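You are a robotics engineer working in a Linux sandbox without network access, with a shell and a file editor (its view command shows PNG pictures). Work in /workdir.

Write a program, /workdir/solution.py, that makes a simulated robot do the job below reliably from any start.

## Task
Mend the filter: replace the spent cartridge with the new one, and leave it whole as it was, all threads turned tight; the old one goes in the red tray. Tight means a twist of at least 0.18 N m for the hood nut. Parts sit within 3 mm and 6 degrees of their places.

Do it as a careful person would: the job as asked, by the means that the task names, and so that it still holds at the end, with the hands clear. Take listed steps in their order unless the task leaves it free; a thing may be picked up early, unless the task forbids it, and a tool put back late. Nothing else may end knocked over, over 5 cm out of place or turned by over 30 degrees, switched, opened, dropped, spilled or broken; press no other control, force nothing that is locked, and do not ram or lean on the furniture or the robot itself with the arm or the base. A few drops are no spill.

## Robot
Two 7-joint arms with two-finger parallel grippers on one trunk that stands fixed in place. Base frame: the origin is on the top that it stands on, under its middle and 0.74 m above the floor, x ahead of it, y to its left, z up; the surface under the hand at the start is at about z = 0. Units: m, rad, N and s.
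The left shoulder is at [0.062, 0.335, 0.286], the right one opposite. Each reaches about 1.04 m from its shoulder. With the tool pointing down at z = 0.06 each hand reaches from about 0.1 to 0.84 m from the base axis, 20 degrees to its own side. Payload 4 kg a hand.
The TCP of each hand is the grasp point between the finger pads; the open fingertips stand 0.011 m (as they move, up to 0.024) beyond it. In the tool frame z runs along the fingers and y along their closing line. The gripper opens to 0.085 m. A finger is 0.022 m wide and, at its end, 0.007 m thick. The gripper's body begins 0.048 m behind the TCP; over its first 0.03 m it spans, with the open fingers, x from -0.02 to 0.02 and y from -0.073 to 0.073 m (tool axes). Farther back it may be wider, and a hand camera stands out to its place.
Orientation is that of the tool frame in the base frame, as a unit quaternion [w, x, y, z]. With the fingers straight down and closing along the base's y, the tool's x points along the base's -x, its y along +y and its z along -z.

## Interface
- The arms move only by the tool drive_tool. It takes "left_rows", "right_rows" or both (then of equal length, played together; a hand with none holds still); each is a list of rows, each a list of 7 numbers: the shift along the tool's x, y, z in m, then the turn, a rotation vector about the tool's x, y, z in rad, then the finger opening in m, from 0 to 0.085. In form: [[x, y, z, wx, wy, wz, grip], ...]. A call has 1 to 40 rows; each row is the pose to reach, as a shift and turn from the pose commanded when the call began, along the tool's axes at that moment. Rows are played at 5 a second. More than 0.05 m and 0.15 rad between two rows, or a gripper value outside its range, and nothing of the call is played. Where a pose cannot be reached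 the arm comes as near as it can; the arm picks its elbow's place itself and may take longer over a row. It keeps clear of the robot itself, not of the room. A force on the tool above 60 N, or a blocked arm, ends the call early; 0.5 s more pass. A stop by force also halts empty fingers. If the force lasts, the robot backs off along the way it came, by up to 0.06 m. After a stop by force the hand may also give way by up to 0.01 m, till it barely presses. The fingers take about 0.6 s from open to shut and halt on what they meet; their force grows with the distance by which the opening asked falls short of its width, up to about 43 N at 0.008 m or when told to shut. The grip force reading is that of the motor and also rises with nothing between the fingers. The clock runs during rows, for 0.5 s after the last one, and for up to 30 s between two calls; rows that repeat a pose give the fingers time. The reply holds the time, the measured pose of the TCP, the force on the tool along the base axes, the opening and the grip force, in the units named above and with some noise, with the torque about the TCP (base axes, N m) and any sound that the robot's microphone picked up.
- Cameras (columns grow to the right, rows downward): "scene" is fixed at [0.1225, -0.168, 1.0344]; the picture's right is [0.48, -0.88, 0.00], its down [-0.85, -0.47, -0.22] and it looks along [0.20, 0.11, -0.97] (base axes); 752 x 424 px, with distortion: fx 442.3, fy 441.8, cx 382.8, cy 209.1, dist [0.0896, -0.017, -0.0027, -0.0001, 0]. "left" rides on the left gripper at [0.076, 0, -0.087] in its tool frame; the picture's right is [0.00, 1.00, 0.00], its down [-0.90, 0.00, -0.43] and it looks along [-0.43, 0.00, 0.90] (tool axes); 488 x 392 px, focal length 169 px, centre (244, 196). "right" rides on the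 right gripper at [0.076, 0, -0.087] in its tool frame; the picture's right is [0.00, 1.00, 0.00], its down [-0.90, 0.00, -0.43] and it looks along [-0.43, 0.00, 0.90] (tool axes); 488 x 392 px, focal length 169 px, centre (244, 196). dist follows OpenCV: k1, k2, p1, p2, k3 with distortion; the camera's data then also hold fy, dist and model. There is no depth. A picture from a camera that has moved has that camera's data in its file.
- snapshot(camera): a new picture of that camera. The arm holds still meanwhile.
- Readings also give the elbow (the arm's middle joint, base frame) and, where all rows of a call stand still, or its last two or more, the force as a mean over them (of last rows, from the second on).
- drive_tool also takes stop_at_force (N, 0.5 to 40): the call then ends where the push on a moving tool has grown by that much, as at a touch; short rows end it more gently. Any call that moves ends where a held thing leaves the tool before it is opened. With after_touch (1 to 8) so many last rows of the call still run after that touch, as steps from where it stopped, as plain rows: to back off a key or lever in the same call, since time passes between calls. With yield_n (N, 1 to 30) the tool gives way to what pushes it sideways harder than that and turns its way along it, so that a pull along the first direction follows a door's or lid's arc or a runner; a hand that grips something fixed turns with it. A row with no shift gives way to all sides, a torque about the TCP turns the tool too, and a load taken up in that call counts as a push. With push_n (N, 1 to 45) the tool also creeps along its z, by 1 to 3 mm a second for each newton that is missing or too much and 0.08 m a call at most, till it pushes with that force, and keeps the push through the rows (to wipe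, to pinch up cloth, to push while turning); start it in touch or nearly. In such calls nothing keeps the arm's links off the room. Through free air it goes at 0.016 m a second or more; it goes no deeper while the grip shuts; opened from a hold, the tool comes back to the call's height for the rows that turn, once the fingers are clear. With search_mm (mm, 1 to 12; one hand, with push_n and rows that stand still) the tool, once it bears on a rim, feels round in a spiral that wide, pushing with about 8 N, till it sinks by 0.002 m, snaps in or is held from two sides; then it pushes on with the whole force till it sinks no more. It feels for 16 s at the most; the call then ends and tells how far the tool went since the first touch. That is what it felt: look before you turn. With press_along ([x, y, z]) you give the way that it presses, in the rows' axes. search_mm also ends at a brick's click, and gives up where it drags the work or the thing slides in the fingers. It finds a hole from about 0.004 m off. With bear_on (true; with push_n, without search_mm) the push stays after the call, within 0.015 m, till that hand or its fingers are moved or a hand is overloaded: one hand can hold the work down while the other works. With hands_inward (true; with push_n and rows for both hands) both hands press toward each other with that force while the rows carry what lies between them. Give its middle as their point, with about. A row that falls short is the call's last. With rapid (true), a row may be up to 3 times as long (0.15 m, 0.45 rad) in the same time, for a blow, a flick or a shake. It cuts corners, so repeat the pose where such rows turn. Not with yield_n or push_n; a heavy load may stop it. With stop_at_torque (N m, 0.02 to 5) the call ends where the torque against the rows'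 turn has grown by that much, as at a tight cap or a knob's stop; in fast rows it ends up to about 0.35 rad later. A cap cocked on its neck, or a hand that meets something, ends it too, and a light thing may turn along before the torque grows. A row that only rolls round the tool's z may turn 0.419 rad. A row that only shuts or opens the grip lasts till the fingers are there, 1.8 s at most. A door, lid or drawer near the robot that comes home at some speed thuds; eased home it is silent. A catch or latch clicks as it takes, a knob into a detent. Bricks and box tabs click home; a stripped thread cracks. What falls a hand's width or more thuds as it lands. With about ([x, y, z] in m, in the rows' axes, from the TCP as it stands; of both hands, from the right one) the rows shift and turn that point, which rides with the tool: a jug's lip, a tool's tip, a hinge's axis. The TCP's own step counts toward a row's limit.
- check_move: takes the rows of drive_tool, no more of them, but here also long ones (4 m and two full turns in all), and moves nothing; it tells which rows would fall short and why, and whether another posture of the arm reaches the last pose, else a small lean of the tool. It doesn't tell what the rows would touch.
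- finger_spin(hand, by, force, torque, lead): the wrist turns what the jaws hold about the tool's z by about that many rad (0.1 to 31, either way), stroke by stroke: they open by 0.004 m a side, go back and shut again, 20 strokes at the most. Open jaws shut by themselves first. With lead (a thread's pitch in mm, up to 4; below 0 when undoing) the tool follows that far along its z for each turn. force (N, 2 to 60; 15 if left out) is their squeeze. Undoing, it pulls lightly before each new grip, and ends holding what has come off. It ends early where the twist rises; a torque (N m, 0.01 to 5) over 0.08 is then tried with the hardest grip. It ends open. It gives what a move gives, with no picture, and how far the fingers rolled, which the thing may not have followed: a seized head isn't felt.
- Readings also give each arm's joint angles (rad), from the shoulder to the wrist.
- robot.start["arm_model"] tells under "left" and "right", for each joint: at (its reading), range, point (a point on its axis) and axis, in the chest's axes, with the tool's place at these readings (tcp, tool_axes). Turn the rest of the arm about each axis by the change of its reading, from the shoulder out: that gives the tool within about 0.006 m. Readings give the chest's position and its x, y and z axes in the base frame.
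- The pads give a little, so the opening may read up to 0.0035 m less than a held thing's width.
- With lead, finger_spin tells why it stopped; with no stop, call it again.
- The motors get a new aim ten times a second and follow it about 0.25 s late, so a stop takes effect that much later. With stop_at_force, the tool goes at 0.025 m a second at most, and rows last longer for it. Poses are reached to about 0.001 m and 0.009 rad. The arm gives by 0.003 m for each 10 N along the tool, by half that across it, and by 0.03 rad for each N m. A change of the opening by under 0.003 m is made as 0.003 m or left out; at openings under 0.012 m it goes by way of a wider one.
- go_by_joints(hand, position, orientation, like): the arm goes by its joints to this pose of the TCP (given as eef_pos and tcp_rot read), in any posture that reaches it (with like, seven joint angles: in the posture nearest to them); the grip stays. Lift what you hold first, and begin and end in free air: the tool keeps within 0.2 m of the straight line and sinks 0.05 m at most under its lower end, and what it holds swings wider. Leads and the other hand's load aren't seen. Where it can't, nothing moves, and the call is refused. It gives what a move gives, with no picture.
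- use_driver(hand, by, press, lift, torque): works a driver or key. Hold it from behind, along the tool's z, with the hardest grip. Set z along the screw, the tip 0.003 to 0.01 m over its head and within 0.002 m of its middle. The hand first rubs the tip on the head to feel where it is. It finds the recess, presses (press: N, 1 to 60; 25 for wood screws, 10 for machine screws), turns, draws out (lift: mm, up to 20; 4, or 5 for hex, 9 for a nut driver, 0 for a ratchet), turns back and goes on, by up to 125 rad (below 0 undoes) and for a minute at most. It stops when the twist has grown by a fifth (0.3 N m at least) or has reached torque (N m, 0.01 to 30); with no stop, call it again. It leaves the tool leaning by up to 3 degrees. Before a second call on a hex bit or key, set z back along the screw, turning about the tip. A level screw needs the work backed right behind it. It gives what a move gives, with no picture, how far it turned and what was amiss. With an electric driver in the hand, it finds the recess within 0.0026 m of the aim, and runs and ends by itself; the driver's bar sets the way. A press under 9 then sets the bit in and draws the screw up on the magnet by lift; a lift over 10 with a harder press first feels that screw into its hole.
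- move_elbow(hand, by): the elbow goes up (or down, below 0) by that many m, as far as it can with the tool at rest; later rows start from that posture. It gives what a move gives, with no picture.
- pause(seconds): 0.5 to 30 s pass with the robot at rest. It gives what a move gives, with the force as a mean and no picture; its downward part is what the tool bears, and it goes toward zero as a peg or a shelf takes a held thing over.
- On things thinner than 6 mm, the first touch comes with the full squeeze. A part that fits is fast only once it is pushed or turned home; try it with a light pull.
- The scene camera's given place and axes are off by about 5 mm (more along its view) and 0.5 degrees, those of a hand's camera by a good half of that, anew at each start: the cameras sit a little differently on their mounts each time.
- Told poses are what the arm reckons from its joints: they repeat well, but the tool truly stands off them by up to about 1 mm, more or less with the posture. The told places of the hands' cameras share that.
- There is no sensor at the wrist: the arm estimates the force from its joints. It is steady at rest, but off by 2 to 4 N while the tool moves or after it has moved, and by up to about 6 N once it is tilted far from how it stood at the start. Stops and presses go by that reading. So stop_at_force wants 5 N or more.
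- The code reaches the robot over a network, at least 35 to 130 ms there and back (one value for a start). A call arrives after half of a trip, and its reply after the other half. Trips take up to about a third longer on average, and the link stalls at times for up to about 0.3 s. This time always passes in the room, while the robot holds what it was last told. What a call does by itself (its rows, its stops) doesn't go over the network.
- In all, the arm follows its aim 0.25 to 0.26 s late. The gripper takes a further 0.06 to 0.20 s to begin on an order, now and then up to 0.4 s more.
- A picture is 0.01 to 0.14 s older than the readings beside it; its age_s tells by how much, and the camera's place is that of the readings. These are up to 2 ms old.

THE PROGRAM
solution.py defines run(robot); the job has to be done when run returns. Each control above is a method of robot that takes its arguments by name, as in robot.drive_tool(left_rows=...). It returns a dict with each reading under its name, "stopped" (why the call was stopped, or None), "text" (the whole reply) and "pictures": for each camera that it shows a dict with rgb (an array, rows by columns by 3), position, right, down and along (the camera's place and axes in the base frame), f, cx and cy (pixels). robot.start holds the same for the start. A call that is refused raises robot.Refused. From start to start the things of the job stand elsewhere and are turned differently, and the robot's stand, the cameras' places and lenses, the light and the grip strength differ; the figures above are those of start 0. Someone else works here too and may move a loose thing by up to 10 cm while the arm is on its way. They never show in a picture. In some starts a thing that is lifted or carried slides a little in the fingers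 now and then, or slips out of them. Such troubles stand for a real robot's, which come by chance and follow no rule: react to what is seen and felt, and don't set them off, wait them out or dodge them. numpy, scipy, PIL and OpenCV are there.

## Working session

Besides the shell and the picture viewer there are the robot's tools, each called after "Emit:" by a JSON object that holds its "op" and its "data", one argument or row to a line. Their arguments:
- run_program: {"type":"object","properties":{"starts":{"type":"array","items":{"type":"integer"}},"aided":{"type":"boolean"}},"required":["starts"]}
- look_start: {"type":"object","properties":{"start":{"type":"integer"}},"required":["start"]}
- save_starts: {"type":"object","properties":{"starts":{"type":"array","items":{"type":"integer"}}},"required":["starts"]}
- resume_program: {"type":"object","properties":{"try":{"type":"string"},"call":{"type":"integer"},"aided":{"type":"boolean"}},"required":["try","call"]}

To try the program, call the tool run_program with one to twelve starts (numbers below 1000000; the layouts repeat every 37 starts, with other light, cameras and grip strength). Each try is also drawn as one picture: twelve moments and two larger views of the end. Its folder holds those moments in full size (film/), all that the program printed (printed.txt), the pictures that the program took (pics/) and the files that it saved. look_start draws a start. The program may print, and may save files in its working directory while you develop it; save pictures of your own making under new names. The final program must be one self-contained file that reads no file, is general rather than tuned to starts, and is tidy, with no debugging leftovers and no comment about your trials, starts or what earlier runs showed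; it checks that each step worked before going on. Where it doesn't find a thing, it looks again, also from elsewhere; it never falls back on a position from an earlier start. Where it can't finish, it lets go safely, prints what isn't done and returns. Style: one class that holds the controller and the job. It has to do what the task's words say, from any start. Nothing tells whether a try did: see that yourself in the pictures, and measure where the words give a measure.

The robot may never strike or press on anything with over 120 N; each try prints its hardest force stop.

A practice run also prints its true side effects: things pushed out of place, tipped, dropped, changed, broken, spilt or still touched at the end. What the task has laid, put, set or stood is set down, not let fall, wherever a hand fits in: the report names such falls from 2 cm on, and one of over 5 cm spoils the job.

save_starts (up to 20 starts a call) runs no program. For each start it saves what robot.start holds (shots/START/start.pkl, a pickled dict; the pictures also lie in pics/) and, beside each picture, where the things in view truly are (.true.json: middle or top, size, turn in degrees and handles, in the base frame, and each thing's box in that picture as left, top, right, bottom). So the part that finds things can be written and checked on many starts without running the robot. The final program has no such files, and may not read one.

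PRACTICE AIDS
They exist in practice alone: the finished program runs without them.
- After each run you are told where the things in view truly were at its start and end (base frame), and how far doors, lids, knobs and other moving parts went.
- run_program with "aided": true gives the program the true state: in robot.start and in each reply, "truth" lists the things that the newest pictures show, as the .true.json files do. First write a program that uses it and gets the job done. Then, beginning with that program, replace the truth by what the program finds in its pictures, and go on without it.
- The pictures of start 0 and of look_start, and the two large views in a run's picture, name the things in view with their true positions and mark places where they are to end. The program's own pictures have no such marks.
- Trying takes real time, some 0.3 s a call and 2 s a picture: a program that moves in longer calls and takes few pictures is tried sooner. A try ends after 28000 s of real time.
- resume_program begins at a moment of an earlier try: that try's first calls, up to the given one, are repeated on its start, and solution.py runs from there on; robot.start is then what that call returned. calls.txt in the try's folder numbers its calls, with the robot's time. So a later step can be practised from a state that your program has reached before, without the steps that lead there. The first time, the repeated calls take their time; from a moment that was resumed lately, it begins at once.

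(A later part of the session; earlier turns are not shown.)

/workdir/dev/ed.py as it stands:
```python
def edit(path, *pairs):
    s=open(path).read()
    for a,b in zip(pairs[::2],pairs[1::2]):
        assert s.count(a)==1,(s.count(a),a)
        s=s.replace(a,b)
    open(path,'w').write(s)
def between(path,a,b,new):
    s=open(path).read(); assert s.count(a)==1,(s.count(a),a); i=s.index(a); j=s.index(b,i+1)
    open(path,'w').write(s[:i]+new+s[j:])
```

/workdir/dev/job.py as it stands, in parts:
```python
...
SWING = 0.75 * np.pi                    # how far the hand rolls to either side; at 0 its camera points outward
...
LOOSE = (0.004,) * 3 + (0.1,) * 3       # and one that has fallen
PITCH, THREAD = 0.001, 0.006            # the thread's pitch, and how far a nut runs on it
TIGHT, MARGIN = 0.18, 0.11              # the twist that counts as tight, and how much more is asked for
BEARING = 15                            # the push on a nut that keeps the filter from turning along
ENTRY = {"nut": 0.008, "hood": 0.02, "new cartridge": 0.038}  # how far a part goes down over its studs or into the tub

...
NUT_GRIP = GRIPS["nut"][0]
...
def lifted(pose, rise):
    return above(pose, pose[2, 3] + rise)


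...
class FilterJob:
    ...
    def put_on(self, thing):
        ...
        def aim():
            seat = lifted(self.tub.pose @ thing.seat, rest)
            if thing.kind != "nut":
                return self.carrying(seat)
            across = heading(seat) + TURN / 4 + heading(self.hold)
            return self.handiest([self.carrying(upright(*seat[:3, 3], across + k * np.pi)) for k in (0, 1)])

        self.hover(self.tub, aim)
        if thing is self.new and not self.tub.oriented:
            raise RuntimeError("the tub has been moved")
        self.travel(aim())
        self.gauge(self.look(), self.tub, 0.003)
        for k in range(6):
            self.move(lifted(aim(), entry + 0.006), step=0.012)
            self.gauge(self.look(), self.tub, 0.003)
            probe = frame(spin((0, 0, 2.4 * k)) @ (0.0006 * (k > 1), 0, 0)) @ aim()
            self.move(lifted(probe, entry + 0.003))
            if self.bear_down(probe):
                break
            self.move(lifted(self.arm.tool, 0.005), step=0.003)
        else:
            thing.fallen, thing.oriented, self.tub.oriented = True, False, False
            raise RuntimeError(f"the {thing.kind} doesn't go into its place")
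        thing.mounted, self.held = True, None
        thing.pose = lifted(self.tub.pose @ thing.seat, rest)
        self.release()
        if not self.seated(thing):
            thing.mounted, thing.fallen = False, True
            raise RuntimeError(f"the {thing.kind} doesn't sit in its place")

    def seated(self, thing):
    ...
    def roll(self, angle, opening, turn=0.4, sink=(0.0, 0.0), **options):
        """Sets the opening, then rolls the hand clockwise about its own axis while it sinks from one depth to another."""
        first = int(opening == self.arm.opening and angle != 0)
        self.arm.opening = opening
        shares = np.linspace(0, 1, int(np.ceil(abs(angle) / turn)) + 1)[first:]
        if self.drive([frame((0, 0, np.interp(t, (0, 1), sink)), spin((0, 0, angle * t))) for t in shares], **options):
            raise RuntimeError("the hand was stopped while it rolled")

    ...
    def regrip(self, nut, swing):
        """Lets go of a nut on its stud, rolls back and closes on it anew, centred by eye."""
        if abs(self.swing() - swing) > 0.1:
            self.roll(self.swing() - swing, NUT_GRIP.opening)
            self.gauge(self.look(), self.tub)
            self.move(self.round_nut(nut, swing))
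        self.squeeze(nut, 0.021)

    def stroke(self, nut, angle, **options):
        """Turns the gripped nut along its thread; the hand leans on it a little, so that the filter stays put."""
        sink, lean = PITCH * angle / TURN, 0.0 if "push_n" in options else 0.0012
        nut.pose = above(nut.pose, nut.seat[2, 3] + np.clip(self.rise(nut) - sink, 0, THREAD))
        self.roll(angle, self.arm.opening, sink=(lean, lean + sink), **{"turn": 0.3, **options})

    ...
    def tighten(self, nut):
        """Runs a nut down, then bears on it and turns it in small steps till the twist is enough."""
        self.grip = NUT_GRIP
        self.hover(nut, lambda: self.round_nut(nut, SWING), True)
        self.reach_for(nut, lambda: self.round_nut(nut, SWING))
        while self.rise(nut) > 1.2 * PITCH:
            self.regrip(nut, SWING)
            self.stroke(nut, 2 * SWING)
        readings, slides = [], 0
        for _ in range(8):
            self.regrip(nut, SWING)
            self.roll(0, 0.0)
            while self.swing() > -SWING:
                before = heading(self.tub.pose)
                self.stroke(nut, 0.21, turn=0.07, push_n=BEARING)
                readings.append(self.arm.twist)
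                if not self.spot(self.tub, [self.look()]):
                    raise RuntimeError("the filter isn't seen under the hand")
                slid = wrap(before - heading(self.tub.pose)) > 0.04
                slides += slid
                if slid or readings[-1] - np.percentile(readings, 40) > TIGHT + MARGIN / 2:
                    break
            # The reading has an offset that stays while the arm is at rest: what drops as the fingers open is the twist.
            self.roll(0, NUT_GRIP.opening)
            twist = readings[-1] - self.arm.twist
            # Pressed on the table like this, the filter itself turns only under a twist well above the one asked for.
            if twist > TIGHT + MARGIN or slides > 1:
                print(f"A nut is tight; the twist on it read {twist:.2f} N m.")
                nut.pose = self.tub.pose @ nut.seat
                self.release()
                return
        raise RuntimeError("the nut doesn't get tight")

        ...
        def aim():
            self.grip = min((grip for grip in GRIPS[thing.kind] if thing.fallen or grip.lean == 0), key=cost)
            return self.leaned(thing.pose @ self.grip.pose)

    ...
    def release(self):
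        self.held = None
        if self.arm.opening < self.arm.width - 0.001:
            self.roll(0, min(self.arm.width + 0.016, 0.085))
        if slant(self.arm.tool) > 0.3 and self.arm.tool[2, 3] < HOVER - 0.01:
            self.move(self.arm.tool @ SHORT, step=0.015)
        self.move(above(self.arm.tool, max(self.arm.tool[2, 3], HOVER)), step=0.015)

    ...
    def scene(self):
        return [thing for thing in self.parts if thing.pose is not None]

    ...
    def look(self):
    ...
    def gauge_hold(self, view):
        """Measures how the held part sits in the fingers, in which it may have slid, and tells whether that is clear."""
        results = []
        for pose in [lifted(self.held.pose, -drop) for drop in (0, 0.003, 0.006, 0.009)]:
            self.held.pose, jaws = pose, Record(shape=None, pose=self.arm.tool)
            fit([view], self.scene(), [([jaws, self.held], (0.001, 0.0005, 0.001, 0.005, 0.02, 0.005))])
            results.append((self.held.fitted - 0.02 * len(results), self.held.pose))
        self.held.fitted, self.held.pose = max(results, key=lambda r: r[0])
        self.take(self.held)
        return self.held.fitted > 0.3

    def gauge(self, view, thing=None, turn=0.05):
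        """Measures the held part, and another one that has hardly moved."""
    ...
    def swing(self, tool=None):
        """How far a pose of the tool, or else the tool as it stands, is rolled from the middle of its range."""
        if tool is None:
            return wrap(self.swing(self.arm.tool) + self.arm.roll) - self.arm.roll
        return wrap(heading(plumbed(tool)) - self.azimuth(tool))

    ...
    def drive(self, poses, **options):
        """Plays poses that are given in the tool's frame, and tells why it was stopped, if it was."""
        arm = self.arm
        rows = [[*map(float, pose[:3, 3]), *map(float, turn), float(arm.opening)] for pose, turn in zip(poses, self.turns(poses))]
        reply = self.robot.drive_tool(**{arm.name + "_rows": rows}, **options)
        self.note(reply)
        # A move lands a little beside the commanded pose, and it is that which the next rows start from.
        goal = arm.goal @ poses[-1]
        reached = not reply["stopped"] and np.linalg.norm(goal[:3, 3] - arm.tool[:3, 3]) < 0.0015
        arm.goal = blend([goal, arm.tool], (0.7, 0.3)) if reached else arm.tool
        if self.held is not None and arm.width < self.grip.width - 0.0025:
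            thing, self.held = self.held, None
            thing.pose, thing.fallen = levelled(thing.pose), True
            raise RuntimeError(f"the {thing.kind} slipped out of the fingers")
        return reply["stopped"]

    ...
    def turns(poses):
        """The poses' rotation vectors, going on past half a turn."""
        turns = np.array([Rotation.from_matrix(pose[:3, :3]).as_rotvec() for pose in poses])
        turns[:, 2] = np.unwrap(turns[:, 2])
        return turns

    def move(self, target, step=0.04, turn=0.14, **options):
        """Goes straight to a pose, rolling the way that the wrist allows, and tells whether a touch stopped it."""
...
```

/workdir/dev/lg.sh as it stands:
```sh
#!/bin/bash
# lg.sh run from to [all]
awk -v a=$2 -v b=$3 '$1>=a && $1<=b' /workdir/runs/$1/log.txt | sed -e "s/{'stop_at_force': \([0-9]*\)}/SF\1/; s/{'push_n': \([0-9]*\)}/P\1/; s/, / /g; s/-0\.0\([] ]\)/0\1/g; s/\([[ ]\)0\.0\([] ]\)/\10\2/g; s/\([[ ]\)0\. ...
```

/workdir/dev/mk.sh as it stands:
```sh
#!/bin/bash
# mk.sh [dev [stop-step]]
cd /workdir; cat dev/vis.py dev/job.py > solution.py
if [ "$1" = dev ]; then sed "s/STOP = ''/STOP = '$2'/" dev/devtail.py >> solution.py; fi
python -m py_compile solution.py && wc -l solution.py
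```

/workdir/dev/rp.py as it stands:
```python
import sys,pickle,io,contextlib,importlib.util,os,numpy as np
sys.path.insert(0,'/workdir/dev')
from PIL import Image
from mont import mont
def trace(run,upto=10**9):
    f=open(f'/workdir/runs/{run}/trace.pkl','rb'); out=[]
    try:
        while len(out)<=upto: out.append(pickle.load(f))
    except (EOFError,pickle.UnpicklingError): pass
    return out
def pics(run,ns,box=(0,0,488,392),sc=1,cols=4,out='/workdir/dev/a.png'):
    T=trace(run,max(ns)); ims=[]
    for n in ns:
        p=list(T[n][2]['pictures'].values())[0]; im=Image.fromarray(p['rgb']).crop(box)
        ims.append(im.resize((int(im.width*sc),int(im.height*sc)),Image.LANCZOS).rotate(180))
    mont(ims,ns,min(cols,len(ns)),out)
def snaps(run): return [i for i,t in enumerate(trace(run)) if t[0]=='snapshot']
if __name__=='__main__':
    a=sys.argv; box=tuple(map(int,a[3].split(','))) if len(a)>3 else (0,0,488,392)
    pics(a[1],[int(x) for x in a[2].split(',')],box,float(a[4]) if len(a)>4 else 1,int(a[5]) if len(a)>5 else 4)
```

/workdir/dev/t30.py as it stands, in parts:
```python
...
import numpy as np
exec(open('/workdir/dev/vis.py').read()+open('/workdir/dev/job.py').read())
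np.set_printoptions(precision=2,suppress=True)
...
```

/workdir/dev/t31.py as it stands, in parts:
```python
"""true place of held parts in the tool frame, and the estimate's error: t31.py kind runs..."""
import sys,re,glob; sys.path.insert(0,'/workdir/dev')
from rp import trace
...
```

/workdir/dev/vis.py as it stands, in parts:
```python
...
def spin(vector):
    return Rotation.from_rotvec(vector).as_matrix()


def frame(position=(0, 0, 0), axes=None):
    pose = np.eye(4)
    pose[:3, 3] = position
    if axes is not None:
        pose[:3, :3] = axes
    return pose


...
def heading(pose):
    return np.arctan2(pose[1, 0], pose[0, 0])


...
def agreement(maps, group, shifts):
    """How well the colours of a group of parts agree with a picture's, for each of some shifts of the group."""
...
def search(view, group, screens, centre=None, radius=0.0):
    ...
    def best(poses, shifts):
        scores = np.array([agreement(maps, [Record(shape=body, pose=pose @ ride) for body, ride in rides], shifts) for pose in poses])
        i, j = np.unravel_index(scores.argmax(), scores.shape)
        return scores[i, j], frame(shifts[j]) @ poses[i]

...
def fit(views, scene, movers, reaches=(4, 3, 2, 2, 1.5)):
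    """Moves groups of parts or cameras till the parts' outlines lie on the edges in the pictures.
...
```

```bash
cd /workdir && W=200 dev/lg.sh 027_start24 335 430 all
```

```text
335 627.4 . l 2 [.0001 -.0006 -.001 .0011 .0002 .0042 .0378] -> [.4323 -.044 .1045] w .0376 g .1 F [-1.0 .1 2.3] T .03 j7 -1.649 @1001/57
336 629.0 . l 1 [0 0 0 0 0 0 .021] -> [.4318 -.0449 .1045] w .024 g 20.2 F [-.7 -.3 2.9] T .03 j7 -1.651 @1003/57
337 633.5 . l 16 [0 0 .002 0 0 4.7124 .021] -> [.431 -.0453 .1031] w .024 g 20.6 F [-2.4 -.8 4.4] T -.06 j7 1.719 @1016/57
338 638.8 . l 13 [0 0 0 0 0 -4.7151 .0378] -> [.432 -.0446 .1019] w .0384 g 0 F [-2.1 .6 1.2] T .01 j7 -1.616 @1022/57
339 638.8 gauge tub [401.1 4.1 33.0] -59.1 tilt0.0 f0.46 ERR [1.1 -.9 0] yaw -60.0 tilt 0 @1023/57
340 640.1 . l 2 [-.0008 -.0014 -.0012 -.0021 -.0009 .0064 .0378] -> [.4304 -.045 .1034] w .0384 g 0 F [-1.7 -.5 2.1] T -.04 j7 -1.609 @1025/57
341 641.5 . l 1 [0 0 0 0 0 0 .021] -> [.4307 -.046 .1034] w .024 g 19.6 F [-3.5 -.3 2.4] T -.04 j7 -1.613 @1027/57
342 642.3 . l 1 [0 0 0 0 0 0 0] -> [.4312 -.0458 .1034] w .024 g 33.9 F [-.4 -2.0 1.6] T -.06 j7 -1.611 @1029/57
343 643.5 . l 3 [0 0 0 0 0 .21 0] P15 -> [.431 -.0459 .1033] w .024 g 34.0 F [-5.3 .5 15.5] T .01 j7 -1.428 @1032/57
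344 643.5 spot 0 True [.91] tub [400.6 2.1 33.0] -57.4 tilt0.0 f0.61 ERR [1.6 -.9 0] yaw -58.0 tilt 0 @1033/58
345 645.3 . l 3 [0 0 0 0 0 .21 0] P15 -> [.4311 -.0459 .1032] w .024 g 33.9 F [-3.0 -.7 14.2] T -.02 j7 -1.236 @1037/58
346 645.3 spot 0 True [.91] tub [400.6 1.9 33.0] -57.5 tilt0.0 f0.56 ERR [1.6 -1.1 0] yaw -58.0 tilt 0 @1039/58
347 647.1 . l 3 [0 0 0 0 0 .21 0] P15 -> [.4312 -.0459 .1032] w .024 g 34.5 F [-2.7 -1.2 13.5] T -.06 j7 -1.051 @1043/58
348 647.1 spot 0 True [.93] tub [400.5 2.2 33.0] -57.8 tilt0.0 f0.50 ERR [1.5 -.8 0] yaw -58.0 tilt 0 @1045/59
349 648.9 . l 3 [0 0 0 0 0 .21 0] P15 -> [.4313 -.0462 .103] w .024 g 33.6 F [-2.6 .6 14.6] T -.03 j7 -.867 @1049/59
350 648.9 spot 0 True [.93] tub [400.8 2.3 33.0] -57.7 tilt0.0 f0.47 ERR [1.8 -.7 0] yaw -58.0 tilt 0 @1050/59
351 650.7 . l 3 [0 0 0 0 0 .21 0] P15 -> [.4314 -.0463 .1029] w .024 g 34.0 F [-3.2 .1 16.0] T 0 j7 -.684 @1054/59
352 650.7 spot 0 True [.93] tub [400.5 2.4 33.0] -57.7 tilt0.0 f0.48 ERR [1.5 -.6 0] yaw -58.0 tilt 0 @1055/60
353 652.6 . l 3 [0 0 0 0 0 .21 0] P15 -> [.4314 -.0463 .1029] w .024 g 33.5 F [-2.9 -.5 15.9] T -.01 j7 -.499 @1060/60
354 652.6 spot 0 True [.93] tub [400.8 1.9 33.0] -57.5 tilt0.0 f0.49 ERR [1.8 -1.1 0] yaw -58.0 tilt 0 @1062/60
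355 654.5 . l 3 [0 0 0 0 0 .21 0] P15 -> [.4315 -.0464 .1028] w .024 g 33.7 F [-2.3 -.5 14.2] T .01 j7 -.321 @1066/60
356 654.5 spot 0 True [.94] tub [400.8 2.2 33.0] -57.6 tilt0.0 f0.49 ERR [1.8 -.8 0] yaw -58.0 tilt 0 @1068/61
357 656.3 . l 3 [0 0 0 0 0 .21 0] P15 -> [.4315 -.0465 .1028] w .024 g 33.9 F [-3.0 -.5 15.1] T -.06 j7 -.145 @1072/61
358 656.3 spot 0 True [.88] tub [400.7 2.2 33.0] -57.8 tilt0.0 f0.42 ERR [1.7 -.8 0] yaw -58.0 tilt 0 @1073/61
359 658.1 . l 3 [0 0 0 0 0 .21 0] P15 -> [.4316 -.0466 .1028] w .024 g 33.4 F [-5.7 .8 16.3] T -.02 j7 .037 @1077/61
360 658.1 spot 0 True [.76] tub [400.7 2.6 33.0] -58.0 tilt0.0 f0.44 ERR [1.7 -.4 0] yaw -58.0 tilt 0 @1079/62
361 659.8 . l 3 [0 0 0 0 0 .21 0] P15 -> [.4316 -.0467 .1027] w .024 g 34.0 F [-4.6 .8 14.1] T -.03 j7 .211 @1083/62
362 659.8 spot 0 True [.74] tub [401.0 2.8 33.0] -58.4 tilt0.0 f0.65 ERR [2.0 -.2 0] yaw -58.0 tilt 0 @1084/62
363 661.6 . l 3 [0 0 0 0 0 .21 0] P15 -> [.4316 -.0467 .1027] w .024 g 33.8 F [-4.2 .5 15.7] T -.04 j7 .386 @1088/62
364 661.6 spot 0 True [.71] tub [399.8 2.5 33.0] -57.3 tilt0.0 f0.68 ERR [-.2 -.5 0] yaw -58.0 tilt 0 @1090/63
365 663.4 . l 3 [0 0 0 0 0 .21 0] P15 -> [.4317 -.0466 .1025] w .024 g 33.7 F [-4.3 .2 15.8] T -.15 j7 .555 @1094/63
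366 663.4 spot 0 True [.69] tub [400.1 2.4 33.0] -57.4 tilt0.0 f0.73 ERR [.1 -.6 0] yaw -58.0 tilt 0 @1095/63
367 665.2 . l 3 [0 0 0 0 0 .21 0] P15 -> [.4316 -.0466 .1025] w .024 g 34.0 F [-4.8 .3 13.2] T -.05 j7 .73 @1099/63
368 665.2 spot 0 True [.72] tub [400.4 2.6 33.0] -57.6 tilt0.0 f0.71 ERR [.4 -.4 0] yaw -58.0 tilt 0 @1101/64
369 667.1 . l 3 [0 0 0 0 0 .21 0] P15 -> [.4316 -.0466 .1024] w .024 g 33.6 F [-4.0 1.4 14.3] T -.05 j7 .902 @1104/64
370 667.1 spot 0 True [.74] tub [400.4 2.2 33.0] -58.0 tilt0.0 f0.65 ERR [.4 -.8 0] yaw -58.0 tilt 0 @1106/64
371 668.9 . l 3 [0 0 0 0 0 .21 0] P15 -> [.4315 -.0466 .1024] w .024 g 34.2 F [-4.3 -.7 14.0] T -.01 j7 1.073 @1111/64
372 668.9 spot 0 True [.71] tub [400.6 2.5 33.0] -57.6 tilt0.0 f0.41 ERR [.6 -.5 0] yaw -58.0 tilt 0 @1112/65
373 670.7 . l 3 [0 0 0 0 0 .21 0] P15 -> [.4315 -.0466 .1023] w .024 g 33.8 F [-4.0 -1.0 15.9] T -.05 j7 1.237 @1116/65
374 670.7 spot 0 True [.78] tub [400.7 2.1 33.0] -57.6 tilt0.0 f0.34 ERR [.7 -.9 0] yaw -58.0 tilt 0 @1118/66
375 672.5 . l 3 [0 0 0 0 0 .21 0] P15 -> [.4314 -.0466 .1023] w .024 g 33.7 F [-2.5 0 13.6] T .04 j7 1.408 @1122/66
376 672.5 spot 0 True [.93] tub [400.9 1.9 33.0] -57.8 tilt0.0 f0.43 ERR [.9 -1.1 0] yaw -58.0 tilt 0 @1123/66
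377 674.3 . l 3 [0 0 0 0 0 .21 0] P15 -> [.4313 -.0465 .1022] w .024 g 33.8 F [-2.5 -1.4 13.2] T .01 j7 1.58 @1127/66
378 674.3 spot 0 True [.93] tub [400.9 1.7 33.0] -57.6 tilt0.0 f0.34 ERR [.9 -1.3 0] yaw -58.0 tilt 0 @1129/67
379 676.1 . l 3 [0 0 0 0 0 .21 0] P15 -> [.4313 -.0464 .1022] w .024 g 33.8 F [-2.9 -1.4 14.6] T -.01 j7 1.749 @1133/67
380 676.1 spot 0 True [.94] tub [400.9 1.7 33.0] -57.7 tilt0.0 f0.42 ERR [.9 -1.3 0] yaw -58.0 tilt 0 @1135/67
381 677.9 . l 3 [0 0 0 0 0 .21 0] P15 -> [.4313 -.0464 .1021] w .024 g 33.7 F [-3.2 -.3 15.6] T -.08 j7 1.913 @1138/67
382 677.9 spot 0 True [.94] tub [400.8 1.9 33.0] -57.7 tilt0.0 f0.40 ERR [.8 -1.1 0] yaw -58.0 tilt 0 @1140/68
383 679.8 . l 3 [0 0 0 0 0 .21 0] P15 -> [.4313 -.0463 .1021] w .024 g 33.3 F [-3.2 -1.1 14.2] T -.02 j7 2.084 @1144/68
384 679.8 spot 0 True [.94] tub [401.0 1.7 33.0] -57.7 tilt0.0 f0.36 ERR [1.0 -1.3 0] yaw -58.0 tilt 0 @1145/68
385 681.6 . l 3 [0 0 0 0 0 .21 0] P15 -> [.4313 -.0462 .102] w .024 g 33.6 F [-2.7 -.7 14.4] T .02 j7 2.251 @1149/68
386 681.6 spot 0 True [.94] tub [401.2 1.9 33.0] -57.6 tilt0.0 f0.40 ERR [1.2 -1.1 0] yaw -58.0 tilt 0 @1150/69
387 683.5 . l 3 [0 0 0 0 0 .21 0] P15 -> [.4313 -.0461 .102] w .024 g 33.8 F [-2.9 -.3 15.2] T -.06 j7 2.416 @1154/69
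388 683.5 spot 0 True [.93] tub [401.0 1.8 33.0] -57.7 tilt0.0 f0.38 ERR [1.0 -1.2 0] yaw -58.0 tilt 0 @1156/69
389 685.5 . l 1 [0 0 0 0 0 0 .0378] -> [.4313 -.0459 .1022] w .038 g 0 F [-1.2 -.4 2.4] T -.07 j7 2.414 @1159/69
390 690.2 . l 13 [0 0 0 0 0 -4.8238 .0378] -> [.4307 -.0453 .094] w .038 g 0 F [-2.2 -.5 2.0] T -.06 j7 -1.548 @1163/69
391 690.2 gauge tub [400.8 2.4 33.0] -57.3 tilt0.0 f0.57 ERR [1.8 -.6 0] yaw -58.0 tilt 0 @1164/70
392 691.5 . l 2 [-.0007 .0006 -.0088 .0042 .0014 -.0031 .0378] -> [.4315 -.0464 .1028] w .038 g 0 F [-.3 .3 .8] T -.12 j7 -1.559 @1165/70
393 692.7 . l 1 [0 0 0 0 0 0 .021] -> [.4316 -.0458 .1026] w .0248 g 20.2 F [-.8 -.2 1.3] T -.12 j7 -1.562 @1167/70
394 693.5 . l 1 [0 0 0 0 0 0 0] -> [.4316 -.0458 .1026] w .0248 g 33.5 F [-.9 .2 1.4] T -.1 j7 -1.562 @1168/70
395 694.7 . l 3 [0 0 0 0 0 .21 0] P15 -> [.4316 -.046 .1024] w .0244 g 32.1 F [-5.1 2.7 14.5] T .05 j7 -1.363 @1171/70
396 694.7 spot 0 True [.92] tub [400.6 2.4 33.0] -57.0 tilt0.0 f0.64 ERR [.6 -.6 0] yaw -58.0 tilt 0 @1172/70
397 696.5 . l 3 [0 0 0 0 0 .21 0] P15 -> [.4316 -.0461 .1023] w .0244 g 32.1 F [-5.1 2.3 15.5] T -.01 j7 -1.175 @1175/70
398 696.5 spot 0 True [.91] tub [400.7 2.4 33.0] -56.9 tilt0.0 f0.55 ERR [.7 -.6 0] yaw -58.0 tilt 0 @1177/71
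399 698.2 . l 3 [0 0 0 0 0 .21 0] P15 -> [.4316 -.0461 .1023] w .0244 g 32.7 F [-5.3 1.7 15.8] T .04 j7 -.988 @1180/71
400 698.2 spot 0 True [.94] tub [400.5 2.3 33.0] -57.0 tilt0.0 f0.48 ERR [.5 -.7 0] yaw -58.0 tilt 0 @1182/71
401 700.0 . l 3 [0 0 0 0 0 .21 0] P15 -> [.4318 -.0461 .1022] w .0244 g 31.7 F [-4.8 2.5 13.4] T .18 j7 -.799 @1185/71
402 700.0 spot 0 True [.93] tub [401.0 2.5 33.0] -57.1 tilt0.0 f0.59 ERR [1.0 -.5 0] yaw -58.0 tilt 0 @1186/72
403 701.9 . l 3 [0 0 0 0 0 .21 0] P15 -> [.4324 -.0465 .102] w .024 g 31.3 F [-4.2 .3 15.5] T .22 j7 -.616 @1189/72
404 701.9 spot 0 True [.96] tub [402.7 2.9 33.0] -58.9 tilt0.0 f0.45 ERR [.7 -1.1 0] yaw -60.0 tilt 0 @1191/72
405 704.1 . l 1 [0 0 0 0 0 0 .0378] -> [.4323 -.0464 .102] w .038 g .1 F [-2.4 -.5 3.0] T -.05 j7 -.613 @1194/72
406 705.9 . l 3 [0 0 0 0 0 -1.0475 .0378] -> [.4313 -.0459 .0951] w .038 g .1 F [-1.4 .9 2.3] T 0 j7 -1.525 @1196/72
407 705.9 gauge tub [403.3 3.4 33.0] -59.1 tilt0.0 f0.67 ERR [1.3 -.6 0] yaw -60.0 tilt 0 @1197/73
408 707.2 . l 2 [-.0003 .0012 -.0074 -.0042 -.0014 -.0073 .0378] -> [.4329 -.0461 .1023] w .038 g .1 F [-2.4 .6 1.4] T -.08 j7 -1.539 @1198/73
409 708.2 . l 1 [0 0 0 0 0 0 .021] -> [.4325 -.0463 .1022] w .0256 g 16.9 F [-2.7 .3 1.6] T -.09 j7 -1.539 @1201/73
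410 709.0 . l 1 [0 0 0 0 0 0 0] -> [.4325 -.0463 .1022] w .0256 g 33.5 F [-2.7 .5 1.6] T -.09 j7 -1.539 @1202/73
411 710.2 . l 3 [0 0 0 0 0 .21 0] P15 -> [.4324 -.0469 .1008] w .0244 g 28.7 F [-4.3 .2 12.5] T -.11 j7 -1.34 @1204/73
412 710.2 spot 0 True [.92] tub [403.4 3.0 33.0] -58.8 tilt0.0 f0.69 ERR [1.4 -1.0 0] yaw -59.0 tilt 0 @1206/73
413 711.9 . l 3 [0 0 0 0 0 .21 0] P15 -> [.4328 -.0467 .1004] w .024 g 28.7 F [-5.1 .8 15.9] T .35 j7 -1.154 @1209/73
414 711.9 spot 0 True [.93] tub [409.0 5.9 33.0] -64.4 tilt0.0 f0.16 ERR [1.0 -1.1 0] yaw -65.0 tilt 0 @1210/74
415 714.0 . l 1 [0 0 0 0 0 0 .0378] -> [.4328 -.0466 .1004] w .038 g 0 F [-2.3 -.4 2.6] T .08 j7 -1.15 @1212/74
416 715.1 . l 2 [0 0 0 0 0 -.4114 .0378] -> [.4325 -.046 .0929] w .038 g 0 F [-2.0 -1.1 1.7] T .03 j7 -1.524 @1213/74
417 715.1 gauge tub [409.2 6.0 33.0] -64.5 tilt0.0 f0.55 ERR [1.2 -1.0 0] yaw -65.0 tilt 0 @1214/74
418 716.4 . l 2 [-.0003 .0011 -.0098 .0014 .0014 -.0102 .0378] -> [.4339 -.0464 .1027] w .038 g 0 F [-1.5 -.9 1.4] T -.17 j7 -1.539 @1215/74
419 717.6 . l 1 [0 0 0 0 0 0 .021] -> [.4334 -.0464 .1028] w .026 g 17.4 F [-1.6 -.1 2.0] T -.03 j7 -1.546 @1216/74
420 718.4 . l 1 [0 0 0 0 0 0 0] -> [.4334 -.0464 .1029] w .026 g 33.8 F [-.9 -.2 1.9] T -.07 j7 -1.546 @1218/74
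421 719.6 . l 3 [0 0 0 0 0 .21 0] P15 -> [.4331 -.0471 .1016] w .0256 g 31.8 F [-5.1 .4 12.8] T -.07 j7 -1.349 @1220/74
422 719.6 spot 0 True [.9] tub [410.0 6.1 33.0] -65.1 tilt0.0 f0.57 ERR [1.0 -.9 0] yaw -66.0 tilt 0 @1221/74
423 721.5 . l 3 [0 0 0 0 0 .21 0] P15 -> [.4327 -.0468 .1004] w .024 g 27.3 F [-4.8 .7 13.1] T .2 j7 -1.161 @1224/74
424 721.5 spot 0 True [.93] tub [410.6 6.5 33.0] -65.7 tilt0.0 f0.65 ERR [1.6 -1.5 0] yaw -66.0 tilt 0 @1226/75
425 723.3 . l 3 [0 0 0 0 0 .21 0] P15 -> [.4336 -.0458 .1004] w .024 g 33.7 F [-4.5 1.8 15.7] T .23 j7 -.969 @1229/75
426 723.3 spot 0 True [.92] tub [419.3 10.4 33.0] -73.9 tilt0.0 f0.55 ERR [1.3 -1.6 0] yaw -75.0 tilt 0 @1230/75
427 725.2 . l 1 [0 0 0 0 0 0 .0378] -> [.4335 -.0456 .1003] w .038 g .1 F [-.9 -.7 2.7] T .03 j7 -.965 @1232/75
428 726.6 . l 4 [.0006 0 -.04 0 -.0007 -.001 .0378] -> [.4336 -.0457 .1331] w .038 g 0 F [-1.3 0 2.3] T -.16 j7 -.99 @1233/75
429 727.5 . l 2 [0 -.0001 -.0072 0 0 -.0089 .0378] -> [.4344 -.0456 .1406] w .038 g 0 F [-.9 .3 1.1] T -.17 j7 -1.005 @1234/75
429 727.5 STEP put the second nut on @1234/75
430 730.5 . l 12 [.1439 -.1205 -.0006 .004 .0005 1.4713 .0378] -> [.4203 .1415 .1411] w .038 g 0 F [-1.2 -.8 3.0] T .04 j7 .724 @1236/75
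```

```bash
cd /workdir && cp dev/job.py dev/job_v5.py && cat > /tmp/e1.py <<'EOF'
import sys; sys.path.insert(0, '/workdir/dev')
from ed import edit, between
p = '/workdir/dev/job.py'
edit(p,
'''ENTRY = {"nut": 0.008,''',
'''PROBES = 0.0009 * np.array([(0, 0), (1, 0), (-1, 0), (0, 1), (0, -1), (0, 0), (2, 1), (-2, -1), (2, -1), (-2, 1)])
ENTRY = {"nut": 0.008,''',
'''        for k in range(6):
            self.move(lifted(aim(), entry + 0.006), step=0.012)
            self.gauge(self.look(), self.tub, 0.003)
            probe = frame(spin((0, 0, 2.4 * k)) @ (0.0006 * (k > 1), 0, 0)) @ aim()
''',
'''        for offset in PROBES:
            self.move(lifted(aim(), entry + 0.006), step=0.012)
            self.gauge(self.look(), self.tub, 0.003)
            probe = aim() @ frame((*offset, 0))
''',
'''        readings, slides = [], 0
        for _ in range(8):
            self.regrip(nut, SWING)
            self.roll(0, 0.0)
            while self.swing() > -SWING:
                before = heading(self.tub.pose)
                self.stroke(nut, 0.21, turn=0.07, push_n=BEARING)
''',
'''        readings, twist, push, slid = [], 0.0, BEARING, False
        for _ in range(9):
            self.regrip(nut, SWING)
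            self.roll(0, 0.0)
            self.roll(0, 0.0, push_n=push)
            while self.swing() > -SWING:
                before = heading(self.tub.pose)
                self.stroke(nut, 0.21, turn=0.07, push_n=push)
''',
'''                slides += slid
''', '',
'''            twist = readings[-1] - self.arm.twist
            # Pressed on the table like this, the filter itself turns only under a twist well above the one asked for.
            if twist > TIGHT + MARGIN or slides > 1:
''',
'''            twist = max(twist, readings[-1] - self.arm.twist)
            self.roll(0, NUT_GRIP.opening, sink=(-GIVE * push, 0))
            if twist > TIGHT + (MARGIN if push < 2 * BEARING else MARGIN / 3):
''',
'''                self.release()
                return
        raise RuntimeError("the nut doesn't get tight")
''',
'''                self.release()
                return
            push = min(push + slid * BEARING / 2, 2 * BEARING)
        raise RuntimeError("the nut doesn't get tight")
''',
'''BEARING = 15                            # the push on a nut that keeps the filter from turning along
''',
'''BEARING, GIVE = 16, 0.0005              # the push that keeps the filter from turning with a nut; the arm's give per newton
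''',
'''        results = []
        for pose in [lifted(self.held.pose, -drop) for drop in (0, 0.003, 0.006, 0.009)]:
            self.held.pose, jaws = pose, Record(shape=None, pose=self.arm.tool)
            fit([view], self.scene(), [([jaws, self.held], (0.001, 0.0005, 0.001, 0.005, 0.02, 0.005))])
''',
'''        results = []
        for pose in [lifted(self.held.pose, -drop) for drop in (0, 0.003, 0.006, 0.009)]:
            self.held.pose, jaws = pose, Record(shape=None, pose=self.arm.tool)
            fit([view], self.scene(), [([jaws, self.held], SLIDING_NUT if self.held.kind == "nut" else SLIDING)])
''',
'''PITCH, THREAD =''',
'''SLIDING = (0.001, 0.0005, 0.001, 0.005, 0.02, 0.005)         # and one in the fingers
SLIDING_NUT = (0.0001, 0.0003, 0.0015, 0.005, 0.01, 0.005)   # a nut is too slim to show its distance from the camera
PITCH, THREAD =''')
EOF
python /tmp/e1.py && python dev/undef.py; cat dev/t31.py | head -60
```

```text
undefined set()
undefined attr set()
unused {'run'} {'__getattr__', '__init__'}
long [355, 1082]
"""true place of held parts in the tool frame, and the estimate's error: t31.py kind runs..."""
import sys,re,glob; sys.path.insert(0,'/workdir/dev')
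from rp import trace
import numpy as np
from scipy.spatial.transform import Rotation as R
kind=sys.argv[1]
for run in sorted(x.split('/')[-1] for p in sys.argv[2:] for x in glob.glob('/workdir/runs/'+p) if '_start' in x):
    T=trace(run); L=open(f'/workdir/runs/{run}/log.txt').read().split('\n'); step=''; out=[]; last=None
    for l in L:
        m=re.match(r'(\d+) \S+ STEP (.*) @',l)
        if m: step=m[2]
        if ' drive' in l: continue
        m=re.match(r'(\d+) \S+ +(hold|gauge) (\w+).*?\[(.*?)\].*?ERR \[(.*?)\] yaw \S+ tilt (\S+)',l)
        b=re.match(r'(\d+) \S+ +bear (\w+) (\w+).*\[(.*)\]',l)
        if not step.startswith('put the') or 'spent' in step: continue
        if b and b[3].startswith(kind):
            out.append('B'+b[2][0]+b[4].split()[-1]); 
            if b[2]=='True' or len(out)>16: print(run[1:].replace('_start',':'),' '.join(out[:16])); out=[]; step='' 
        if not m: continue
        n=int(m[1]); r=next(t for t in T[n::-1] if t[0]=='drive_tool'); h='left' if 'left_rows' in r[1] else 'right'; r=r[2]
        Q=R.from_quat(np.roll(r[h+'_tcp_rot'],-1)).as_matrix(); est,err=(np.array(eval(m[k])) for k in (4,5))
        true=(est-err-np.array(r[h+'_eef_pos'])*1e3)@Q; e=err@Q
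        if m[2]=='gauge' and m[3].startswith(kind) and r[h+'_grasp_force']>5: out=['P(%.1f %.1f|%.1f)'%(true[0],true[2],e[0])]
        elif m[2]=='hold' and m[3].startswith(kind): out.append('(%.1f %.1f|%.1f %.1f%s)'%(true[0],true[2],e[0],e[2],' t'+m[6] if float(m[6])>1 else ''))
        elif m[2]=='gauge' and m[3]=='tub' and out and len(out)<7 and out[-1][0]=='(' and len(out)>3: out[-1]+='s%.1f'%e[0]
```

```bash
cd /workdir && cat > /tmp/e2.py <<'EOF'
import sys; sys.path.insert(0, '/workdir/dev')
from ed import edit, between
p = '/workdir/dev/job.py'
edit(p,
'''        results = []
        for pose in [lifted(self.held.pose, -drop) for drop in (0, 0.003, 0.006, 0.009)]:
            self.held.pose, jaws = pose, Record(shape=None, pose=self.arm.tool)
            fit([view], self.scene(), [([jaws, self.held], SLIDING_NUT if self.held.kind == "nut" else SLIDING)])
''',
'''        results, spread = [], SLIDING_NUT if self.held.kind == "nut" and self.grip.lean == 0 else SLIDING
        for pose in [lifted(self.held.pose, -drop) for drop in (0, 0.003, 0.006, 0.009)]:
            self.held.pose, jaws = pose, Record(shape=None, pose=self.arm.tool)
            fit([view], self.scene(), [([jaws, self.held], spread)])
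''',
'''        rows = [[*map(float, pose[:3, 3]), *map(float, turn), float(arm.opening)] for pose, turn in zip(poses, self.turns(poses))]
''',
'''        rows = np.c_[np.array(poses)[:, :3, 3], self.turns(poses), np.full(len(poses), arm.opening)].tolist()
''')
edit('/workdir/dev/vis.py',
'''        scores = np.array([agreement(maps, [Record(shape=body, pose=pose @ ride) for body, ride in rides], shifts) for pose in poses])
''',
'''        groups = [[Record(shape=body, pose=pose @ ride) for body, ride in rides] for pose in poses]
        scores = np.array([agreement(maps, things, shifts) for things in groups])
''')
EOF
python /tmp/e2.py && python dev/undef.py && dev/mk.sh dev
```

```text
undefined set()
undefined attr set()
unused {'run'} {'__getattr__', '__init__'}
long [355, 1082]
1571 solution.py
```

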